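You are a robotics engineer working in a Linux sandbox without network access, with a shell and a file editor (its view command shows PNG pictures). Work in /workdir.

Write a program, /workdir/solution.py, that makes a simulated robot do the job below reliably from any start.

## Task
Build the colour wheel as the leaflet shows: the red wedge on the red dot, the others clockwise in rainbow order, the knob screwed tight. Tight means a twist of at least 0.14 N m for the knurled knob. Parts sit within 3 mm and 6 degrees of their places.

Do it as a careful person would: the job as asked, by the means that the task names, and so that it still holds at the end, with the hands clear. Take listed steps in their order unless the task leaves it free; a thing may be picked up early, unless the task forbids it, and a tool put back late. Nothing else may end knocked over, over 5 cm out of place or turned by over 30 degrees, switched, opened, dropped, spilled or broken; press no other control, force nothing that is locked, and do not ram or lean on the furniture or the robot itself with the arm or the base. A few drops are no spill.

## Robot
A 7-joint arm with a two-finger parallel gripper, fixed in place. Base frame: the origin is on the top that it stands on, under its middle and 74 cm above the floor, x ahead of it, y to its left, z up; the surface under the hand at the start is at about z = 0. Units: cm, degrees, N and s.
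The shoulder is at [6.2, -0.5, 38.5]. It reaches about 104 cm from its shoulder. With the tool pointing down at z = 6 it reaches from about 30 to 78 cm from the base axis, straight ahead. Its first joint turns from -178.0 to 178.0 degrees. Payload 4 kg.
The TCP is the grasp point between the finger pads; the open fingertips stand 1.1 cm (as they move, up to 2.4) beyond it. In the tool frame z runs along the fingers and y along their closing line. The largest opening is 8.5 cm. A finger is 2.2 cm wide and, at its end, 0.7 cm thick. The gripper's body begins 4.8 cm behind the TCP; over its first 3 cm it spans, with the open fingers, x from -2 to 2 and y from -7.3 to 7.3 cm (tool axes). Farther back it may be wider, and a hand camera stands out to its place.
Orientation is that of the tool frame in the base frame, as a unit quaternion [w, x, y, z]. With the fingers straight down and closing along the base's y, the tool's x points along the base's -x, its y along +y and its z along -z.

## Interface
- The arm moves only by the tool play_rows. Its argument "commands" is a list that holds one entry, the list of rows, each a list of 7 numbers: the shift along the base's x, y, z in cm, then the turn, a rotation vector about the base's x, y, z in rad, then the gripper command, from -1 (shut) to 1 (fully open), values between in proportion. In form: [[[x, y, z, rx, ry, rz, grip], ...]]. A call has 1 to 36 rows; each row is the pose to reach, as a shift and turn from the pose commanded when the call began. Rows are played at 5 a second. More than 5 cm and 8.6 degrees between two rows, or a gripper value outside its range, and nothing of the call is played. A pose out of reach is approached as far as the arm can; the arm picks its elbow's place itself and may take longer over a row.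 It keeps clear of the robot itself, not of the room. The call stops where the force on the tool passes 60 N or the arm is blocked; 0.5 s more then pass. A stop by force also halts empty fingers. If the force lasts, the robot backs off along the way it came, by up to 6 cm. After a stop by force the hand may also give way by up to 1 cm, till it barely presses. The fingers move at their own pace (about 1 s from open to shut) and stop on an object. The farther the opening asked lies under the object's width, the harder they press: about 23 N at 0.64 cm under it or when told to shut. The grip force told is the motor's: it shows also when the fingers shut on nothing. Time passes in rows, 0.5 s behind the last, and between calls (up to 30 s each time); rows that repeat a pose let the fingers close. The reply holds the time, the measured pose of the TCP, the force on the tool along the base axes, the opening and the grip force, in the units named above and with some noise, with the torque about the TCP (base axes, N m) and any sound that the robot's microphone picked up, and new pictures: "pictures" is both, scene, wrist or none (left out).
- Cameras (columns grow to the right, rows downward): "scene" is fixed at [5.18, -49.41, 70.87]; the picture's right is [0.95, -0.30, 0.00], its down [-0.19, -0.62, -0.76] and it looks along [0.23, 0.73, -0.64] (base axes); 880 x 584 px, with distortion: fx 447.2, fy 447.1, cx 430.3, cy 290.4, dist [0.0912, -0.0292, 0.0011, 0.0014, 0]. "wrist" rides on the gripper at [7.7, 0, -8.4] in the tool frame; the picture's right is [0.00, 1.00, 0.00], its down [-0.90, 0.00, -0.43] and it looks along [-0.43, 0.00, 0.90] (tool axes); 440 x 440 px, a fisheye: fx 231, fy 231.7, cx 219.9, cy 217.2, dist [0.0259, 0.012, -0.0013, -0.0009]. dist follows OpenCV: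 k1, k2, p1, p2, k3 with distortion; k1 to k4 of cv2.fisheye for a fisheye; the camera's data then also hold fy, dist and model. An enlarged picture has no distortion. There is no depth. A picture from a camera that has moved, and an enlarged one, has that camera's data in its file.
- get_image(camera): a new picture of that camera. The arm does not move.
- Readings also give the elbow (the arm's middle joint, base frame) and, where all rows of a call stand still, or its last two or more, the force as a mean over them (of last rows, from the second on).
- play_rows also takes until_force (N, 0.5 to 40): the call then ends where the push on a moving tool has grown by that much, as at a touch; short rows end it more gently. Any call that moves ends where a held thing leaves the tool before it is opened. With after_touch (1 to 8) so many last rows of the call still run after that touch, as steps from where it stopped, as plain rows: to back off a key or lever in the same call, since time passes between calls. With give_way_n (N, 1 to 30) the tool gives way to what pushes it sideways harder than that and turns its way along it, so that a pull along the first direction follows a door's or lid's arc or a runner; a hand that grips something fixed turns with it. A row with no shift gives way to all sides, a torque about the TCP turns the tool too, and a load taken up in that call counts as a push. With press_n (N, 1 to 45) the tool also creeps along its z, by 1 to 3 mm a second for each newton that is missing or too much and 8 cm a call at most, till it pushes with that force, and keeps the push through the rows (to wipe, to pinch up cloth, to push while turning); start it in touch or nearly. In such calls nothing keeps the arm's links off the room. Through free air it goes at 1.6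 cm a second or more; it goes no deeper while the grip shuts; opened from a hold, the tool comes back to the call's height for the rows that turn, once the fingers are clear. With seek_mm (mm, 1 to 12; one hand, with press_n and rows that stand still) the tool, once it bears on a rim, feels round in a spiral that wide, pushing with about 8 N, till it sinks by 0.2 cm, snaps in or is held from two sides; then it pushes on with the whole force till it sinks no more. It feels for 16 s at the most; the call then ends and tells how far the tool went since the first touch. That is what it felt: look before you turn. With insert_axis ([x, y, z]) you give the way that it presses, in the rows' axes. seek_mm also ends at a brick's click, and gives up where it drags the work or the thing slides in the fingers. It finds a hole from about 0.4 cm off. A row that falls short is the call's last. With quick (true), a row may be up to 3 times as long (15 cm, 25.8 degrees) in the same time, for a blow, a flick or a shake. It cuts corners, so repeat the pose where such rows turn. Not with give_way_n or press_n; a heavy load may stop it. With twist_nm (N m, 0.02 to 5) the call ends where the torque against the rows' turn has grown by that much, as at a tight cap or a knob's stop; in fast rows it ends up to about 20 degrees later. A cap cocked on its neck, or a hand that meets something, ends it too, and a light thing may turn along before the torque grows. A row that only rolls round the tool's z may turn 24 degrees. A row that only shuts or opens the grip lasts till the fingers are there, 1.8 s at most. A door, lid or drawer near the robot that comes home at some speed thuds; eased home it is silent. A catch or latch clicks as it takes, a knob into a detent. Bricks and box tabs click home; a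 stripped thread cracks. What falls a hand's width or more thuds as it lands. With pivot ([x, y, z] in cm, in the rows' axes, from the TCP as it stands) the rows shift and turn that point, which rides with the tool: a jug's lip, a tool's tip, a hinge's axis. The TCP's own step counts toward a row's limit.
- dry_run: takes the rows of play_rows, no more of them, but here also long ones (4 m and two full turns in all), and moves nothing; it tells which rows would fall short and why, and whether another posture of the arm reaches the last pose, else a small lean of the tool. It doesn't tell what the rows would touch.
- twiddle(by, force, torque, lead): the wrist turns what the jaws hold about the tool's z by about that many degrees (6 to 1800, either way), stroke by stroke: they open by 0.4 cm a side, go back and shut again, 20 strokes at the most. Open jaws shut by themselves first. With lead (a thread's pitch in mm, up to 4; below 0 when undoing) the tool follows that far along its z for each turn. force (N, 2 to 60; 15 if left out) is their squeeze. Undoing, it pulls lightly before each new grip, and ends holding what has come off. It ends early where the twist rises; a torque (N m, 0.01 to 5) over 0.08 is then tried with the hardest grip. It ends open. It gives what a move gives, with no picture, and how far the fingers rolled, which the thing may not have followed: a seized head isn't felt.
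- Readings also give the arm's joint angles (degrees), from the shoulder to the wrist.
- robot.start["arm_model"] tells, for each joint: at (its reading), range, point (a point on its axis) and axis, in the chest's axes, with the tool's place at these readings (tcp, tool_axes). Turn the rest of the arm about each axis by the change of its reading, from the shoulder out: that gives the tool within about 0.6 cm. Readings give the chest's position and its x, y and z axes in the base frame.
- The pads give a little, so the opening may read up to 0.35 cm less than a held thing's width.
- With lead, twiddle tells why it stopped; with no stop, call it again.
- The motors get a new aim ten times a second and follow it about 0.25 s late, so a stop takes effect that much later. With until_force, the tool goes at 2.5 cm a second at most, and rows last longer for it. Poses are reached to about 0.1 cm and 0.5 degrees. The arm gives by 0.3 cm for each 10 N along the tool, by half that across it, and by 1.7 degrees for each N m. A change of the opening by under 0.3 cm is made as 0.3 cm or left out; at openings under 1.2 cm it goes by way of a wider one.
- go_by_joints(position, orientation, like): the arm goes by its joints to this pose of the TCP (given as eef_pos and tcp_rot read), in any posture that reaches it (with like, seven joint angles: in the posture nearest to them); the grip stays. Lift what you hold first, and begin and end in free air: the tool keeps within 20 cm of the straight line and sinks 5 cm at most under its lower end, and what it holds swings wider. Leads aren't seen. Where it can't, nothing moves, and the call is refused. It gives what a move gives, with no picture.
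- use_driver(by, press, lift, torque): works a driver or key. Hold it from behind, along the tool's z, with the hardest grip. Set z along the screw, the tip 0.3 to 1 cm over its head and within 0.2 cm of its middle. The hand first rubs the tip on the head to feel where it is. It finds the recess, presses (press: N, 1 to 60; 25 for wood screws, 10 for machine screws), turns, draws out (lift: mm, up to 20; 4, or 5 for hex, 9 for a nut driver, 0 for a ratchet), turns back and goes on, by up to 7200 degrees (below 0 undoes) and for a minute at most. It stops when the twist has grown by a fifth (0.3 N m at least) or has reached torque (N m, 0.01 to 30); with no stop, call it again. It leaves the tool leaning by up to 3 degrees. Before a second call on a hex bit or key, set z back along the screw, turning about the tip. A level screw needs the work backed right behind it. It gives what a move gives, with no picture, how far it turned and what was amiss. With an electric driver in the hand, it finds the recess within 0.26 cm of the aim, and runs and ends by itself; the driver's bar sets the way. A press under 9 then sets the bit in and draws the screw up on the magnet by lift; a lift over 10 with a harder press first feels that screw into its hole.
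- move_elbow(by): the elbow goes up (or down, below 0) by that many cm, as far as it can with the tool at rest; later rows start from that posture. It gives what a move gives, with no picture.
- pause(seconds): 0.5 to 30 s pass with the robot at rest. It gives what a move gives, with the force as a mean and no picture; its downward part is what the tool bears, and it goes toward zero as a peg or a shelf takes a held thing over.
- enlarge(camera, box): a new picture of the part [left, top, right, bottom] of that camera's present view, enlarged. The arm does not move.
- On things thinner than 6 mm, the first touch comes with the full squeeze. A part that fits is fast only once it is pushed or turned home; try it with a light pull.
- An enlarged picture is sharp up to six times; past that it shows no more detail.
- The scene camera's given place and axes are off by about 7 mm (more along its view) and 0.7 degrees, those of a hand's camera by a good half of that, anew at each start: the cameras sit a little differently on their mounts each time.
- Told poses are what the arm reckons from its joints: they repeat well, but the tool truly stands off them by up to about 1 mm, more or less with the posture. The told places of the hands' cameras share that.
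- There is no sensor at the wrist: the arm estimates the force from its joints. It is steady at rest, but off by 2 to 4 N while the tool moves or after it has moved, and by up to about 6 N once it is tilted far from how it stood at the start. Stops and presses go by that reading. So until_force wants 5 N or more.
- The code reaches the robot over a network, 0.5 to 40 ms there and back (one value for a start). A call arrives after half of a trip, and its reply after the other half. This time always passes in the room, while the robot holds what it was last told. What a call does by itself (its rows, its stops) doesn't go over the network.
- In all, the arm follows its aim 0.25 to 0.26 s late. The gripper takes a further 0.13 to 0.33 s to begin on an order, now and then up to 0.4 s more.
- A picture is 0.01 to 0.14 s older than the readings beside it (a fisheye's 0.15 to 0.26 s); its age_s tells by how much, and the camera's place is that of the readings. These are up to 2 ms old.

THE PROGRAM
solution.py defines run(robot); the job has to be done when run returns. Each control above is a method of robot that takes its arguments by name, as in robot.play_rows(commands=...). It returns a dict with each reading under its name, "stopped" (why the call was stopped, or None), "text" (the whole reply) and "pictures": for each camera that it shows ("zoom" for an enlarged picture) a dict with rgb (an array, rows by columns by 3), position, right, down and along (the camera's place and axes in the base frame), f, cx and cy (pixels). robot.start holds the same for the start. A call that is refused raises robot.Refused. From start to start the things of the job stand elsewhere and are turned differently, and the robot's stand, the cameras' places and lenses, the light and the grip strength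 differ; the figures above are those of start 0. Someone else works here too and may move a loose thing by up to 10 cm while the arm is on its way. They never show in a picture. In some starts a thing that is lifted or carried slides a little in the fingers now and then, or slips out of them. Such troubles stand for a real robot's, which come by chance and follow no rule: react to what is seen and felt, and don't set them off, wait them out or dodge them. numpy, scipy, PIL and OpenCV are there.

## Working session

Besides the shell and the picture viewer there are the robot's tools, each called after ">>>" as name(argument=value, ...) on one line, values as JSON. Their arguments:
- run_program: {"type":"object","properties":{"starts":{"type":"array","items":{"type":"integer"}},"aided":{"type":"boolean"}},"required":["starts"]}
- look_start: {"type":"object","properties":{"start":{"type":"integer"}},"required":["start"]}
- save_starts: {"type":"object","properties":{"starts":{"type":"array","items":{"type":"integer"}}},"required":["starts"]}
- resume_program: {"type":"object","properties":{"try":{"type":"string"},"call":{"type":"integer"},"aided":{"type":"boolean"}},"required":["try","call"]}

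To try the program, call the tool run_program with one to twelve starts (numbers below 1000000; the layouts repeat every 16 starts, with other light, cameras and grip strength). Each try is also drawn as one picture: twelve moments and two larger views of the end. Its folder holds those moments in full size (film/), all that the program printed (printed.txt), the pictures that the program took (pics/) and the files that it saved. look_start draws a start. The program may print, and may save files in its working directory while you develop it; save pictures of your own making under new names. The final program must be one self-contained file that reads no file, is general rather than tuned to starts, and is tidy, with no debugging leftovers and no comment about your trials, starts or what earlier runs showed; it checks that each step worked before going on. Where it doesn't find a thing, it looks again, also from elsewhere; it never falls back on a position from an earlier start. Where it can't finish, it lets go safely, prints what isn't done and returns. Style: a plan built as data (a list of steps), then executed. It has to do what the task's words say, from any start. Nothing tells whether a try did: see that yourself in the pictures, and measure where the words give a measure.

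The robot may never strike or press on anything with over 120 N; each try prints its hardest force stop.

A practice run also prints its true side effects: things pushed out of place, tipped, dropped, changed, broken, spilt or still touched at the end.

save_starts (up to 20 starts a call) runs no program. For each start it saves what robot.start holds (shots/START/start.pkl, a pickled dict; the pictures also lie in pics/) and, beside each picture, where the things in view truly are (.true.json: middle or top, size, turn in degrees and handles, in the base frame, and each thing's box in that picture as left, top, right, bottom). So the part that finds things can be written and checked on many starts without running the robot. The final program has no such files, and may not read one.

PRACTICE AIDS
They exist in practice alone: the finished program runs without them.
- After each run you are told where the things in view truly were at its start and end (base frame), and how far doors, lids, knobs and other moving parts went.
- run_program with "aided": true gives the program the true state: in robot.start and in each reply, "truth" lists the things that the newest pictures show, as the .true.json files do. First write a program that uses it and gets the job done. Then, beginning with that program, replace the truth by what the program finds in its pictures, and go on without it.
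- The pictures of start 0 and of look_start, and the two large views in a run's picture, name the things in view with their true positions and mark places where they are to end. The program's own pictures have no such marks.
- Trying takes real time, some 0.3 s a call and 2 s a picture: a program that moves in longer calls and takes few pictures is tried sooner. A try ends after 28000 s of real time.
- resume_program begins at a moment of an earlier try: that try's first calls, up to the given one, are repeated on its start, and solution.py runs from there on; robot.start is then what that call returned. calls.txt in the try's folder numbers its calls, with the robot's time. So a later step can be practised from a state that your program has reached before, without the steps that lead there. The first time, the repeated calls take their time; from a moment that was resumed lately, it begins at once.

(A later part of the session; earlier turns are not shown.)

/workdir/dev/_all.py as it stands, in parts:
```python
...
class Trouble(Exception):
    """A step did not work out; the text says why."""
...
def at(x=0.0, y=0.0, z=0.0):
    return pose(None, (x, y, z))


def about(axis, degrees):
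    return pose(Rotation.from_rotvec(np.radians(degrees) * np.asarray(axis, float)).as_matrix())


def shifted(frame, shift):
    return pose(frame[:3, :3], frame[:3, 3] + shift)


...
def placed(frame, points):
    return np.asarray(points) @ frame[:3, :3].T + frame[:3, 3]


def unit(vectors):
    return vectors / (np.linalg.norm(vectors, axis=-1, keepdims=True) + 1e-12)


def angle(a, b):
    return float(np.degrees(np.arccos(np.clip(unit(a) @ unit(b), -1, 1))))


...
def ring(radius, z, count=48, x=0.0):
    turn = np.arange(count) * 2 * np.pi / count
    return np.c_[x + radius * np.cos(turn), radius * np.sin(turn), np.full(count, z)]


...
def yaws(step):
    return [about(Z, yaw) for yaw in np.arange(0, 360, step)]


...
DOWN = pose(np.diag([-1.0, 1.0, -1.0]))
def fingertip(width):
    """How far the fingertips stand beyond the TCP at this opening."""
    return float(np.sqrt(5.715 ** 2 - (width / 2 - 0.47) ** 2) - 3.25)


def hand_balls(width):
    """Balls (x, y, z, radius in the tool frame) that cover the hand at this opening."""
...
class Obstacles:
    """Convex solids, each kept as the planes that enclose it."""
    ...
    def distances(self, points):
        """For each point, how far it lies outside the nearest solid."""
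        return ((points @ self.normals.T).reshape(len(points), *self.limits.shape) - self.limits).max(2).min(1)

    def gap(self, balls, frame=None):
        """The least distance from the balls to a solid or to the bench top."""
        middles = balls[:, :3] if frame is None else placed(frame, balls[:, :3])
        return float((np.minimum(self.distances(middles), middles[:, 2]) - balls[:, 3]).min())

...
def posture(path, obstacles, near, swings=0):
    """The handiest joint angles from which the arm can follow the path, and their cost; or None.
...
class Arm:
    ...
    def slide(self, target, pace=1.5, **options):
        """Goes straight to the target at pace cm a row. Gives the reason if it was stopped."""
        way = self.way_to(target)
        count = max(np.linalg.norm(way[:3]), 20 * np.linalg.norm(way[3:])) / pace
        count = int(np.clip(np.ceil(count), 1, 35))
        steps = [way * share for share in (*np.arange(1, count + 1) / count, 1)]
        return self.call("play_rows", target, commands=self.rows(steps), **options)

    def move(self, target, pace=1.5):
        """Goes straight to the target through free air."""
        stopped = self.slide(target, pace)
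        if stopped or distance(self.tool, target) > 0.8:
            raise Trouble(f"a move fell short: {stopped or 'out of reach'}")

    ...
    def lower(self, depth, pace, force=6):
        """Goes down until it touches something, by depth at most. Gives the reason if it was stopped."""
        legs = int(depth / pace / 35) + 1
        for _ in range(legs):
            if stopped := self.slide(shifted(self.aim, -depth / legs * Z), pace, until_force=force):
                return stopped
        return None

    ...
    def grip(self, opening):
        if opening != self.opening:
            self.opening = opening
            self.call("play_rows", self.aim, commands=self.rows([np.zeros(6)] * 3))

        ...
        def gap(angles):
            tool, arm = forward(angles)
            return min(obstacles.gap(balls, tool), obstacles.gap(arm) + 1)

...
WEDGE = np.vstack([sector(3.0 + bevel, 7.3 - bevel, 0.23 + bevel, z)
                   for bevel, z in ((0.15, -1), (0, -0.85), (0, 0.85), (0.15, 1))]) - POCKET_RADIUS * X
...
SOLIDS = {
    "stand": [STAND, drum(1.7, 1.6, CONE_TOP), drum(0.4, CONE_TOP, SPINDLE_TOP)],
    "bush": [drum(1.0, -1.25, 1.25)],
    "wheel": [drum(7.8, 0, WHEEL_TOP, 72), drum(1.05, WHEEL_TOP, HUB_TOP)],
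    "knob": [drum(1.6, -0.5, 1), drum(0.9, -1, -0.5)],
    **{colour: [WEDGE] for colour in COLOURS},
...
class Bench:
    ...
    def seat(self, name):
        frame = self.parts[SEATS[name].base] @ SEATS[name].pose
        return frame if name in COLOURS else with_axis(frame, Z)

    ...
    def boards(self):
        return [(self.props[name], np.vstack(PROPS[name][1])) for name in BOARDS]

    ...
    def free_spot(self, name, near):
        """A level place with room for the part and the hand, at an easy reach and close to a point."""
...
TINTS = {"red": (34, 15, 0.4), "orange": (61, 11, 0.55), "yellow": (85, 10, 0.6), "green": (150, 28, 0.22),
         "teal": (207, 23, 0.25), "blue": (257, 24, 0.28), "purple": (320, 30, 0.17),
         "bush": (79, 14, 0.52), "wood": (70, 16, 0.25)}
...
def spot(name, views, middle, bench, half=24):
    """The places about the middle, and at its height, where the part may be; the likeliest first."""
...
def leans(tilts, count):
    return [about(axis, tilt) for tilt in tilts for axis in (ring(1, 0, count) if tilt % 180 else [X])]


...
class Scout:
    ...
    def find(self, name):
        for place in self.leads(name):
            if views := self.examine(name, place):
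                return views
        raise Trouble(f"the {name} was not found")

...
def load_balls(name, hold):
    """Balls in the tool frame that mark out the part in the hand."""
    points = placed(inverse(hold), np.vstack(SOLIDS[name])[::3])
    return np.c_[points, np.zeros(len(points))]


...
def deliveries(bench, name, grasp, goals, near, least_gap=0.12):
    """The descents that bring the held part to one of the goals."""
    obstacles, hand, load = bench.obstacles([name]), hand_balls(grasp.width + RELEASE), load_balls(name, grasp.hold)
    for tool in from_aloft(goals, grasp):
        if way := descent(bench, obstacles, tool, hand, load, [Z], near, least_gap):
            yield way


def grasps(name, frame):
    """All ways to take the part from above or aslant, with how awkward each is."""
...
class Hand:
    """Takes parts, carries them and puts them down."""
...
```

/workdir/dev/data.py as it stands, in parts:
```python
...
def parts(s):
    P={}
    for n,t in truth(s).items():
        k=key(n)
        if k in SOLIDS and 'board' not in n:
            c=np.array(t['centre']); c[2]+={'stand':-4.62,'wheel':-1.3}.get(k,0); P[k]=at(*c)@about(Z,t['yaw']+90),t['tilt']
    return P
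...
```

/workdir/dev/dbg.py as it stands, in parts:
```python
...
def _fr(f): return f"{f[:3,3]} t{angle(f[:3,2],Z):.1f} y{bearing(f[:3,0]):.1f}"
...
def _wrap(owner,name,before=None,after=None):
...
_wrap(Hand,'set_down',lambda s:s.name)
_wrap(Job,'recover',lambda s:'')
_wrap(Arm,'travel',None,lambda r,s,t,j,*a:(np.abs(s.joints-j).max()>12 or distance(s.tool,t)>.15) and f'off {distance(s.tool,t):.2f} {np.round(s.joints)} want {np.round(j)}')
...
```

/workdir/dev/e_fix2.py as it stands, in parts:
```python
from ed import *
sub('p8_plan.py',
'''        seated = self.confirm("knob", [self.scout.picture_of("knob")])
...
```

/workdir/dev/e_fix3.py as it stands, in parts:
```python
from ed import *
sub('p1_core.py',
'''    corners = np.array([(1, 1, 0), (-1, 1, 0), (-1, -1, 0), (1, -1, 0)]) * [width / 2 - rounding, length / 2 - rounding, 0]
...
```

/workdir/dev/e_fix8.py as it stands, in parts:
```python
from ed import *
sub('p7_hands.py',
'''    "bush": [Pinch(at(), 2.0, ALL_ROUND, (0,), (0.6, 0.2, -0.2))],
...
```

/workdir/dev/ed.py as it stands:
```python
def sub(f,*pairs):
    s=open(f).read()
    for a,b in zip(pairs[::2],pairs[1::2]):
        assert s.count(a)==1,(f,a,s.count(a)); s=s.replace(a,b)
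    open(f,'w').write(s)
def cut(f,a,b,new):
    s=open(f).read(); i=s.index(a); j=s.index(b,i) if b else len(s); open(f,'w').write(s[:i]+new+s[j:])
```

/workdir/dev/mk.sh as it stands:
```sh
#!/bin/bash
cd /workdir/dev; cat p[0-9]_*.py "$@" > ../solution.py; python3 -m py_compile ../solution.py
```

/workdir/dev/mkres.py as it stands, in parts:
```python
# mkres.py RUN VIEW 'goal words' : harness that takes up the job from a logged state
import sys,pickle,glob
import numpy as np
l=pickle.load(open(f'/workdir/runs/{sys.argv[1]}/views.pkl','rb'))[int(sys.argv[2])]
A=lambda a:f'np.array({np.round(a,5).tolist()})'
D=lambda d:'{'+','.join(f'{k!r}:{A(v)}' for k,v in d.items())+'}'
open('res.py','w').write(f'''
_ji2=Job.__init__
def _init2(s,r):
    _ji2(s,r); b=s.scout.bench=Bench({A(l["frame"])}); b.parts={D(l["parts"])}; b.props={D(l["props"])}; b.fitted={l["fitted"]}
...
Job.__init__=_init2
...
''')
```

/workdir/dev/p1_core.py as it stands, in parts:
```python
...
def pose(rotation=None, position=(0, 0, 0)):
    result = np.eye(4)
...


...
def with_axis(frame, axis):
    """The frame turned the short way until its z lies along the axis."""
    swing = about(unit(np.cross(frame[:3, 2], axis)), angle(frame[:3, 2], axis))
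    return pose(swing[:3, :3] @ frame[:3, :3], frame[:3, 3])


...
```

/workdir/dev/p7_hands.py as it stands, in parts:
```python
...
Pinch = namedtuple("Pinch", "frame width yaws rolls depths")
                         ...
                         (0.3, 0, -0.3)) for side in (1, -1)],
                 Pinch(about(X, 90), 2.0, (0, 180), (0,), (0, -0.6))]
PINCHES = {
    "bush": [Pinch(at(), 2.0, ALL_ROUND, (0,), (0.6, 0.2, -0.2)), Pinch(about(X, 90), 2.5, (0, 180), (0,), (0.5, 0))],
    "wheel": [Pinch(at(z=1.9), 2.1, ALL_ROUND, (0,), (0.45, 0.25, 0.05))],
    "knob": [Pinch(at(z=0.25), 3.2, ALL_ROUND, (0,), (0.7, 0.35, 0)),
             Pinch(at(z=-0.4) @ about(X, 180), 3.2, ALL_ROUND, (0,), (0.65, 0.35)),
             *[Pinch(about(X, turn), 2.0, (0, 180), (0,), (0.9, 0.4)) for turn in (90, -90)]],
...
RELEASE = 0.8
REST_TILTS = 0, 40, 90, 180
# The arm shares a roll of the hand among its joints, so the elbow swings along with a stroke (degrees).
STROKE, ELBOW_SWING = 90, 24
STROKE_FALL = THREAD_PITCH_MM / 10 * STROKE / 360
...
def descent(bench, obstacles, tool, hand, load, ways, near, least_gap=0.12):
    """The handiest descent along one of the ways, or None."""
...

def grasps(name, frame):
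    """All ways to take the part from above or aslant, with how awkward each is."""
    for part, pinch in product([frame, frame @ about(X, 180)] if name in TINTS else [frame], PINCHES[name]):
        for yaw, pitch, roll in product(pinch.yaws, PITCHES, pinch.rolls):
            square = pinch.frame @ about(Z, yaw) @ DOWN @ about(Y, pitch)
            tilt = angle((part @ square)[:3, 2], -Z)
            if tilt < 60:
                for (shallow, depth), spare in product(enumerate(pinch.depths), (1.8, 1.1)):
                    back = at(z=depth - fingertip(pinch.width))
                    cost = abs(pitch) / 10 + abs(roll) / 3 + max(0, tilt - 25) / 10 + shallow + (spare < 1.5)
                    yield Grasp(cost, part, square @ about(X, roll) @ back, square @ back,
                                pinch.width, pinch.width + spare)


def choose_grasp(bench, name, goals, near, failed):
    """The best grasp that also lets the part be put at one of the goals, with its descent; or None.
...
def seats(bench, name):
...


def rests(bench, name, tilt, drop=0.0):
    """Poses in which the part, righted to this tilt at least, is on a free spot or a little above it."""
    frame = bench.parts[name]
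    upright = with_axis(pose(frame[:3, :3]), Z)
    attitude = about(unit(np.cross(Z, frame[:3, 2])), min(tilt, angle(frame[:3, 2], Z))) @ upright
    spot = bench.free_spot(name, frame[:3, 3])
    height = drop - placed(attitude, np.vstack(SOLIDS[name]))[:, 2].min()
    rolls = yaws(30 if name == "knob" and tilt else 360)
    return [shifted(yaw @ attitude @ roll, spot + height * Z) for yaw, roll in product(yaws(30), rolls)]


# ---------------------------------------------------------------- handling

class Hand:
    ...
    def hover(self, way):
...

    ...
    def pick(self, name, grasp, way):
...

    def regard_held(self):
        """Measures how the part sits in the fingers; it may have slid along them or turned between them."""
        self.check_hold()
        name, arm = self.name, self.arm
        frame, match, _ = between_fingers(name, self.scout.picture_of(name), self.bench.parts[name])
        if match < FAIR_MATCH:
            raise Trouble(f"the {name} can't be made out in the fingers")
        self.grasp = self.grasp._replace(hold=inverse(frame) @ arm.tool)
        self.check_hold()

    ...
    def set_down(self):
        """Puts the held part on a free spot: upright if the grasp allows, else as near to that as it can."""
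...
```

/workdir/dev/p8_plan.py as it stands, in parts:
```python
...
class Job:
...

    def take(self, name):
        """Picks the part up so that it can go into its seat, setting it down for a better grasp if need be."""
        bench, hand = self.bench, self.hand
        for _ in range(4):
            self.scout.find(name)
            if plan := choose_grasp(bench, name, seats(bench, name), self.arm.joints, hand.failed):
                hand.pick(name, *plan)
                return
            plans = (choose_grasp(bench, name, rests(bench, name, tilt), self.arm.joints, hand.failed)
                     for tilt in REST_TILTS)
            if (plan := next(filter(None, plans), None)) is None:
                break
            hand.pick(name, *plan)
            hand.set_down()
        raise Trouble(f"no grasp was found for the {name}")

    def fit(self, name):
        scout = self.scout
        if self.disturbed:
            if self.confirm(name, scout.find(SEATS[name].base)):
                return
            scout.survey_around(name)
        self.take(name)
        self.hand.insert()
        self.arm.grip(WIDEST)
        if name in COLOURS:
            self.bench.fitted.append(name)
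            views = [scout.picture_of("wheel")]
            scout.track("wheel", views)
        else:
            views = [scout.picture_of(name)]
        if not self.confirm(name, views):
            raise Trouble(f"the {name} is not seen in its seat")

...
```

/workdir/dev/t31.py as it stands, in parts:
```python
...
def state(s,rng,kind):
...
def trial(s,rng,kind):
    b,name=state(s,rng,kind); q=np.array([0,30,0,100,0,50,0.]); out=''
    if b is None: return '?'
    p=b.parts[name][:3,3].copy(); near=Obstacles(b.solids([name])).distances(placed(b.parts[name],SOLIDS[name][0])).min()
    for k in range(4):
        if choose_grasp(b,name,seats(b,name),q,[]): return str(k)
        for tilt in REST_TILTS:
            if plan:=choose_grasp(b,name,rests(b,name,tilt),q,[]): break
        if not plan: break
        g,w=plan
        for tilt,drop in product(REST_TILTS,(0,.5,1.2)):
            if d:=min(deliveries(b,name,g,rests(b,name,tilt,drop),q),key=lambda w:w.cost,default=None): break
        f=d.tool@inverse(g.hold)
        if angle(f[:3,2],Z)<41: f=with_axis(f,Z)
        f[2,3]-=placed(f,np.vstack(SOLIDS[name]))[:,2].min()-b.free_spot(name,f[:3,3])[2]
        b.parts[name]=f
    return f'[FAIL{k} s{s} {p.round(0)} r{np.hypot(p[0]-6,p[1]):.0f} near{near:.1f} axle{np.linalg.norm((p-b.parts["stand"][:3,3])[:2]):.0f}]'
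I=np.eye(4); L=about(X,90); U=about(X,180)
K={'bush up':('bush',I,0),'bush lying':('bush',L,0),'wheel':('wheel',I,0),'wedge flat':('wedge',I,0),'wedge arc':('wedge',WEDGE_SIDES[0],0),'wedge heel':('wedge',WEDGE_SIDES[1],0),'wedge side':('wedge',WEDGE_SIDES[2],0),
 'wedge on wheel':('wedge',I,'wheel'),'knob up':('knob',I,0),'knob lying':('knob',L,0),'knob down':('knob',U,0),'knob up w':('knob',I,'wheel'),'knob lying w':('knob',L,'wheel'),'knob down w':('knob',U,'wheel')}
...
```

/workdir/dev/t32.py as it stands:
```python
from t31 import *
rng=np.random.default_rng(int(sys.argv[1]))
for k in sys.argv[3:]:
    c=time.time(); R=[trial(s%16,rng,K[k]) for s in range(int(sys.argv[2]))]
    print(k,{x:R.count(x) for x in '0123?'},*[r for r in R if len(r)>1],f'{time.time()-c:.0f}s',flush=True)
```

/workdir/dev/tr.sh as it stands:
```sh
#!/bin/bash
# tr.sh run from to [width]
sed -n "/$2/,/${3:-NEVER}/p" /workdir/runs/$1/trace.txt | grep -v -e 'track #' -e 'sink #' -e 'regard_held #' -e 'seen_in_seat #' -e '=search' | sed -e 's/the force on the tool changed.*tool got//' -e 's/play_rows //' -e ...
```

```bash
cd /workdir/dev; cat > e_fix9.py <<'E'
from ed import *
sub('p7_hands.py',
'''                 Pinch(about(X, 90), 2.0, (0, 180), (0,), (0, -0.6))]''',
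'''                 Pinch(about(X, 90), 2.0, (0, 180), (0, 12, -12), (0, -0.6))]''',
'''REST_TILTS = 0, 40, 90, 180
''','''REST_TILTS = 0, 40, 90, 180
SHOVE = 4.0
''',
'''# ---------------------------------------------------------------- handling
''','''def shoves(bench, name):
    """All ways to push the part along with the shut fingers: how awkward each is, the tool's pose and its shift."""
    outline, others = placed(bench.parts[name], SOLIDS[name][0]), bench.obstacles([name])
    middle, floor = outline.mean(0), outline[:, 2].min()
    wanted = (bench.free_spot(name, middle) - middle) * [1, 1, 0]
    for way in ring(1, 0, 16):
        if min(others.distances(outline + 0.25 * Z + step * way).min() for step in np.linspace(1, SHOVE, 4)) > 0:
            behind = middle - way * (((middle - outline) @ way).max() + 1.6)
            for lean, yaw, height in product(leans((0, 20, 40, 55), 8), yaws(45), (0.7, 1.6)):
                tool = at(*behind[:2], floor + height) @ lean @ yaw @ DOWN @ at(z=-fingertip(0))
                yield angle(way, wanted) / 45 + angle(lean[:3, 2], Z) / 20 + height, tool, (SHOVE + 0.8) * way


def choose_shove(bench, name, near):
    """The best push towards an open spot for a part that the fingers can't get round: its descent and shift."""
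    obstacles, others, hand = bench.obstacles(), bench.obstacles([name]), hand_balls(0)
    for _, tool, shift in sorted(shoves(bench, name), key=lambda shove: shove[0]):
        path = [shifted(tool, share * shift) for share in np.linspace(0, 1, 5)]
        if all(others.gap(hand, step) > 0.2 for step in path):
            way = descent(bench, obstacles, tool, hand, hand[:0], [Z], near)
            if way and posture(path, others, way.joints):
                return way, shift
    raise Trouble(f"the fingers can't get at the {name}")


# ---------------------------------------------------------------- handling
''',
'''    def regard_held(self):''','''    def shove(self, name, way, shift):
        """Pushes the part along, and goes back the way it came."""
        arm = self.arm
        arm.grip(0)
        self.hover(way)
        if not arm.lower(way.hover[2, 3] - way.tool[2, 3], 0.4, force=8):
            arm.slide(shifted(way.tool, shift), 0.25, until_force=8)
            self.bench.parts[name] = shifted(self.bench.parts[name], 0.8 * (arm.tool - way.tool)[:3, 3])
            arm.move(way.tool, 0.5)
        arm.move(way.hover, 0.7)

    def regard_held(self):''')
cut('p8_plan.py','    def take(self, name):','    def fit(self, name):','''    def take(self, name):
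        """Picks the part up so that it can go into its seat. If need be, it is first set down for a better
        grasp, or pushed out of a tight spot."""
        bench, hand = self.bench, self.hand
        for _ in range(4):
            self.scout.find(name)
            near = self.arm.joints
            if plan := choose_grasp(bench, name, seats(bench, name), near, hand.failed):
                hand.pick(name, *plan)
                return
            plans = (choose_grasp(bench, name, rests(bench, name, tilt), near, hand.failed) for tilt in REST_TILTS)
            if plan := next(filter(None, plans), None):
                hand.pick(name, *plan)
                hand.set_down()
            else:
                hand.shove(name, *choose_shove(bench, name, near))
        raise Trouble(f"no grasp was found for the {name}")

''')
sub('t31.py','''        if not plan: break
''','''        if not plan:
            try: w,sh=choose_shove(b,name,q)
            except Trouble: break
            out+='s'; b.parts[name]=shifted(b.parts[name],sh*4/4.8); continue
''',"return str(k)","return str(k)+out","f'[FAIL{k} ","f'[FAIL{k}{out} ","for k in range(4):","for k in range(6):")
sub('dbg.py',"_wrap(Job,'recover'","_wrap(Hand,'shove',lambda s,n,w,sh:f'{n} {_fr(w.tool)} {sh}')\n_wrap(Job,'recover'")
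E
python3 e_fix9.py; python3 -c "import data"; (timeout 570 python3 t32.py 5 64 'bush lying' 'knob lying' 'wedge flat' > a.txt 2>&1 &) ; timeout 570 python3 t32.py 6 48 'wedge side'; cat a.txt
```

```text
wedge side {'0': 11, '1': 29, '2': 0, '3': 0, '?': 0} 2s 5ssss [FAIL2ss s2 [ 54. -64.   2.] r80 near3.5 axle34] 4sss 5sss 1s 3ss 1s 471s
bush lying {'0': 56, '1': 3, '2': 0, '3': 0, '?': 0} [FAIL0 s1 [-2. 22.  1.] r23 near5.0 axle42] 1s [FAIL1s s1 [ 3. 23.  2.] r23 near3.8 axle36] [FAIL1s s2 [13. -3.  1.] r8 near0.5 axle39] 1s 76s
knob lying {'0': 59, '1': 5, '2': 0, '3': 0, '?': 0} 78s
wedge flat {'0': 57, '1': 5, '2': 0, '3': 0, '?': 0} 2s [FAIL0 s7 [42. 43.  1.] r57 near0.3 axle10] 110s
```

```bash
cd /workdir/dev; cat > t33.py <<'E'
from t31 import *
import _all as A
from collections import Counter
rng=np.random.default_rng(6); q=np.array([0,30,0,100,0,50,0.])
for s in range(48):
    b,name=state(s%16,rng,K['wedge side']); p=b.parts[name][:3,3]
    if not any(np.linalg.norm(p[:2]-x)<1.2 for x in ((37,-56),(53,1),(56,39),(43,4),(54,-64))): continue
    O=b.obstacles(); C=Counter(); R={t:rests(b,name,t) for t in REST_TILTS}
    for g in grasps(name,b.parts[name]):
        tool=g.part@g.tool; hand=hand_balls(g.opening)+[0,0,fingertip(g.width)-fingertip(g.opening),0]
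        C[g.width,'all']+=1
        if O.gap(hand,tool)<0.12: continue
        C[g.width,'gap']+=1
        w=descent(b,O,tool,hand,load_balls(name,g.hold),(unit(Z-tool[2,1]*tool[:3,1]),-tool[:3,2]),q)
        if not w: continue
        C[g.width,'desc']+=1
        if C[g.width,'desc']<12:
          for t in R: C[g.width,t]+=any(deliveries(b,name,g,R[t],q))
    print(s%16,name,p,placed(inverse(b.frame),p),'board gap',Obstacles(b.boards()).distances(placed(b.parts[name],WEDGE)).min().round(1),dict(C))
E
python3 t33.py
```

```text
2 red [ 37.06 -56.21   3.21] [-4.99  5.16  3.21] board gap -0.0 {(4.3, 'all'): 600, (4.3, 'gap'): 165, (5.33, 'all'): 288, (2.0, 'all'): 312, (2.0, 'gap'): 144, (2.0, 'desc'): 114, (2.0, 0): 0, (2.0, 40): 0, (2.0, 90): 0, (2.0, 180): 0}
6 orange [53.12  0.95  2.01] [-19.43   4.93   2.01] board gap 5.7 {(4.3, 'all'): 600, (5.33, 'all'): 288, (4.3, 'gap'): 9, (2.0, 'all'): 312, (2.0, 'gap'): 89, (2.0, 'desc'): 89, (2.0, 0): 0, (2.0, 40): 0, (2.0, 90): 0, (2.0, 180): 0}
2 yellow [ 53.57 -64.01   2.01] [ 2.81 21.67  2.01] board gap 5.9 {(4.3, 'all'): 600, (5.33, 'all'): 288, (4.3, 'gap'): 30, (2.0, 'all'): 312, (2.0, 'gap'): 4}
1 yellow [55.73 38.55  3.21] [-5.47  6.65  3.21] board gap -0.0 {(4.3, 'all'): 600, (4.3, 'gap'): 226, (5.33, 'all'): 288, (2.0, 'all'): 312, (2.0, 'gap'): 138, (2.0, 'desc'): 102, (2.0, 0): 0, (2.0, 40): 0, (2.0, 90): 0, (2.0, 180): 0}
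6 orange [42.77  4.43  2.01] [-14.57  -4.86   2.01] board gap 0.3 {(4.3, 'all'): 600, (4.3, 'gap'): 8, (5.33, 'all'): 288, (2.0, 'all'): 312, (2.0, 'gap'): 101, (2.0, 'desc'): 87, (2.0, 0): 0, (2.0, 40): 0, (2.0, 90): 0, (2.0, 180): 0}
```

```bash
cd /workdir/dev; cat > e_fix10.py <<'E'
from ed import *
cut('p7_hands.py','def rests(','def shoves(','''def rests(bench, name, tilt, drop=0.0):
    """Poses in which the part, righted to this tilt at least, is on a free spot or a little above it."""
    spot, poses = bench.free_spot(name, bench.parts[name][:3, 3]), []
    rolls = yaws(30 if name == "knob" and tilt else 360)
    for frame in either_way_up(name, bench.parts[name]):
        upright = with_axis(pose(frame[:3, :3]), Z)
        attitude = about(unit(np.cross(Z, frame[:3, 2])), min(tilt, angle(frame[:3, 2], Z))) @ upright
        height = drop - placed(attitude, np.vstack(SOLIDS[name]))[:, 2].min()
        poses += [shifted(yaw @ attitude @ roll, spot + height * Z) for yaw, roll in product(yaws(30), rolls)]
    return poses


''')
sub('p7_hands.py','''def grasps(name, frame):''','''def either_way_up(name, frame):
    """The frames that describe the part as it lies: the wedges and the bush are alike on both faces."""
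    return [frame, frame @ about(X, 180)] if name in TINTS else [frame]


def grasps(name, frame):''',
'product([frame, frame @ about(X, 180)] if name in TINTS else [frame], PINCHES[name])','product(either_way_up(name, frame), PINCHES[name])')
sub('p1_core.py','''    swing = about(unit(np.cross(frame[:3, 2], axis)), angle(frame[:3, 2], axis))
''','''    swing = about(unit(np.cross(frame[:3, 2], axis) + 1e-7 * frame[:3, 0]), angle(frame[:3, 2], axis))
''')
E
python3 e_fix10.py; python3 -c "import data"; (timeout 570 python3 t32.py 7 32 'wedge heel' 'wedge arc' 'wedge flat' > a.txt 2>&1 &) ; timeout 570 python3 t32.py 6 48 'wedge side' 'bush lying'; sleep 30; cat a.txt
```

```text
wedge side {'0': 11, '1': 36, '2': 0, '3': 0, '?': 0} [FAIL2ss s2 [ 54. -64.   2.] r80 near3.5 axle34] 401s
bush lying {'0': 42, '1': 2, '2': 0, '3': 0, '?': 0} [FAIL4ssss s1 [-4. 29.  1.] r31 near2.7 axle42] [FAIL0 s1 [-7. 21.  1.] r25 near5.0 axle46] 1s [FAIL0 s1 [ 2. 16.  1.] r16 near2.9 axle40] 65s
wedge heel {'0': 0, '1': 32, '2': 0, '3': 0, '?': 0} 259s
wedge arc {'0': 0, '1': 32, '2': 0, '3': 0, '?': 0} 219s
```

```bash
cd /workdir/dev; cat a.txt | tail -1; grep -A3 'STEP put the blue' ../runs/022_start203/trace.txt | cut -c1-120
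```

```text
wedge arc {'0': 0, '1': 32, '2': 0, '3': 0, '?': 0} 219s
   528  STEP put the blue wedge in its pocket #256
   528  examine #256 blue [27.56 11.28  2.2 ]
   537   =identify blue v[58, 59] m0.59 [27.54 11.19  2.25] t0.3 y-8.9 err[ 0.04 -0.11  0.05] T0 dy0.1 
   537  =choose_grasp blue goals1 z6.9 c1.4+3.3 w4.3 o6.1 pitch14 roll0 tilt14 q[ 43.  31.   0. 130.  17.  31.  23.] 
```

```bash
cd /workdir/dev; python3 mkres.py 022_start203 58 'put the blue' 4; cat >> res.py <<'E'
_cg=choose_grasp; _done=set()
def choose_grasp(b,n,*a): return _cg(b,n,*a) if n in _done else None
_sh=Hand.shove
def _shove(s,n,*a): _done.add(n); _sh(s,n,*a)
Hand.shove=_shove
E
./mk.sh dbg.py res.py
```

```text
(no output)
```

>>> resume_program(try="022_start203", call=256, aided=true)

```text
start 203: the program ran to its end; ended at 839 s after 141 calls; force stops 0; side effects: none; picture: runs/025_start203/film.png
truly, at the start (base frame, cm): spindle stand middle [21.4, 44.3, 4.6], turned 165.0 degrees; brass bush middle [17.6, 80.7, 1.3], turned 144.0 degrees; pocket wheel middle [36.4, 62.9, 2.5], turned 94.0 degrees; red wedge middle [35.7, 10.5, 2.2], turned -48.0 degrees; orange wedge middle [31.7, 30.3, 2.2], turned 121.0 degrees; yellow wedge middle [40.8, 18.8, 2.2], turned -86.0 degrees; green wedge middle [21.4, 19.7, 2.2], turned 88.0 degrees; teal wedge middle [39.5, 27.7, 2.2], turned -81.0 degrees; blue wedge middle [27.5, 11.3, 2.2], turned -99.0 degrees; purple wedge middle [32.0, 21.8, 2.2], turned -140.0 degrees; knurled knob middle [17.9, 64.2, 1.5], turned -57.0 degrees; wedge board middle [32.0, 18.8, 0.6], turned -90.0 degrees
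truly, at the end (base frame, cm): spindle stand middle [21.4, 44.3, 4.6], turned 165.0 degrees; pocket wheel middle [21.4, 44.3, 6.8], turned 90.0 degrees; red wedge middle [16.3, 44.4, 6.9], turned 90.0 degrees; orange wedge middle [18.3, 48.4, 6.9], turned 39.0 degrees; yellow wedge middle [22.6, 49.4, 6.9], turned -13.0 degrees; green wedge middle [26.2, 46.6, 6.9], turned -65.0 degrees; teal wedge middle [26.1, 42.1, 6.9], turned -116.0 degrees; blue wedge middle [22.6, 39.3, 6.9], turned -168.0 degrees; purple wedge middle [18.2, 40.4, 6.9], turned 141.0 degrees; knurled knob middle [21.4, 44.3, 9.9], turned -135.0 degrees; wheel board middle [31.9, 68.8, 0.6], turned -90.0 degrees; wedge board middle [32.0, 18.8, 0.6], turned -90.0 degrees; colour wheel leaflet middle [58.5, 44.8, 13.3], turned -90.0 degrees
The colour wheel is built and its knob is tight.
```

```bash
cd /workdir/dev; ./tr.sh 025_start203 'STEP put the blue' NEVER 170 | grep -v -e seen_in_seat -e '=track' -e refine -e 'identify wheel' -e regard
```

```text
   529  STEP put the blue wedge in its pocket #2
   529  examine #2 wheel [21.51 44.29  5.5 ]
   530   ['stopped', 'text', '1.86 times; it has an f, cx and cy of its own', 'truth', 'pictures']
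   534  overlook #6 [27.56 11.28  2.2 ]
   543  =identify blue v[2, 3] m0.53 [27.6  11.28  2.44] t8.0 y-9.2 err[ 0.1  -0.02  0.24] T0 dy-0.2 
   543  =identify purple v[2, 3] m0.51 [32.13 21.85  2.32] t3.8 y-50.0 err[0.13 0.05 0.12] T0 dy-0.0 
   543  examine #10 blue [27.6  11.28  2.62]
   551   =identify blue v[4, 5] m0.57 [27.48 11.29  2.25] t0.4 y-8.8 err[-0.02 -0.01  0.05] T0 dy0.2 
   551  shove #14 blue [27.75  7.07  4.2 ] t160.0 y-90.0 [1.84 4.43 0.  ]
   576  examine #20 blue [28.94 14.8   2.2 ]
   589   =identify blue v[6, 7] m0.54 [28.16 14.67  2.26] t0.5 y27.3 err[ 0.06 -0.03  0.06] T0 dy0.3 
   589  =choose_grasp blue goals1 z7.0 c0.0+5.2 w4.3 o6.1 pitch0 roll0 tilt0 q[ 56.  29.  30. 139. -43.  21. -51.] 
   589  pick #26 blue
   612  =pick w4.28 
   638   #49 {uf6} -> stopped in row 5:  | p [22.64 39.3   9.12] F [-0.2, -0.1, 1.4] w 4.28 q [ 68.  44.   1. 112.  -0.  24. 125.]  {}
   638  =sink True short[0.04 0.05 0.03] 
   643  STEP put the purple wedge in its pocket #53
   643  examine #53 purple [32.13 21.85  2.2 ]
   653   =identify purple v[12, 13] m0.57 [32.11 21.77  2.29] t0.3 y-50.2 err[ 0.11 -0.03  0.09] T0 dy-0.2 
   653  shove #57 purple [31.14 16.84  4.35] t180.0 y180.0 [1.84 4.43 0.  ]
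   685  examine #64 purple [33.57 25.29  2.23]
   694   =identify purple v[14, 15] m0.60 [32.53 24.97  2.27] t0.5 y-75.1 err[0.03 0.07 0.07] T0 dy-0.1 
   694  =choose_grasp purple goals1 z6.9 c0.0+1.6 w4.3 o6.1 pitch0 roll0 tilt0 q[ 43.  32.   0. 121.  -0.  26. -28.] 
   694  pick #69 purple
   716  =pick w4.28 
   737   #92 {uf6} -> stopped in row 4:  | p [18.25 40.35  9.1 ] F [-1.4, 0.1, 0.8] w 4.28 q [  74.   44.    1.  114.   -2.   21. -110.]  {}
   737  =sink True short[0.   0.01 0.08] 
   742  STEP check the wedges #96
   742  examine #96 wheel [21.52 44.42  5.58]
   748  STEP put the knob on the spindle #100
   748  examine #100 knob [18.09 65.23  1.65]
   759   =identify knob v[22, 23] m0.53 [17.86 64.34  1.69] t49.8 y-5.8 err[-0.04  0.14  0.19] T49 dy0.0 
   759  shove #104 knob [17.67 67.54  3.15] t180.0 y180.0 [-0.  -4.8  0. ]
   787  examine #110 knob [17.89 60.54  1.54]
   795   =identify knob v[24, 25] m0.60 [17.81 60.07  1.45] t27.7 y-6.6 err[0.11 0.17 0.15] T27 dy0.0 
   795  =choose_grasp knob goals12 z9.9 c0.7+0.8 w3.2 o5.0 pitch7 roll0 tilt21 q[89. 50.  0. 84. 30. 41. 81.] 
   795  pick #115 knob
   818  =pick w3.2 
   834   #137 {uf6} -> stopped in row 11:  | p [21.57 44.06 11.74] F [-1.5, 0.4, 0.4] w 3.2 q [ 67.  42.  -2. 108.  -6.  26.  42.]  {}
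   834  =sink True short[-0.07 -0.02  0.14] 
   839  real 181 cpu 36
```

```bash
cd /workdir/dev; mkdir -p old/v26; cp p[0-9]_*.py old/v26/; ./mk.sh dbg.py
```

```text
(no output)
```

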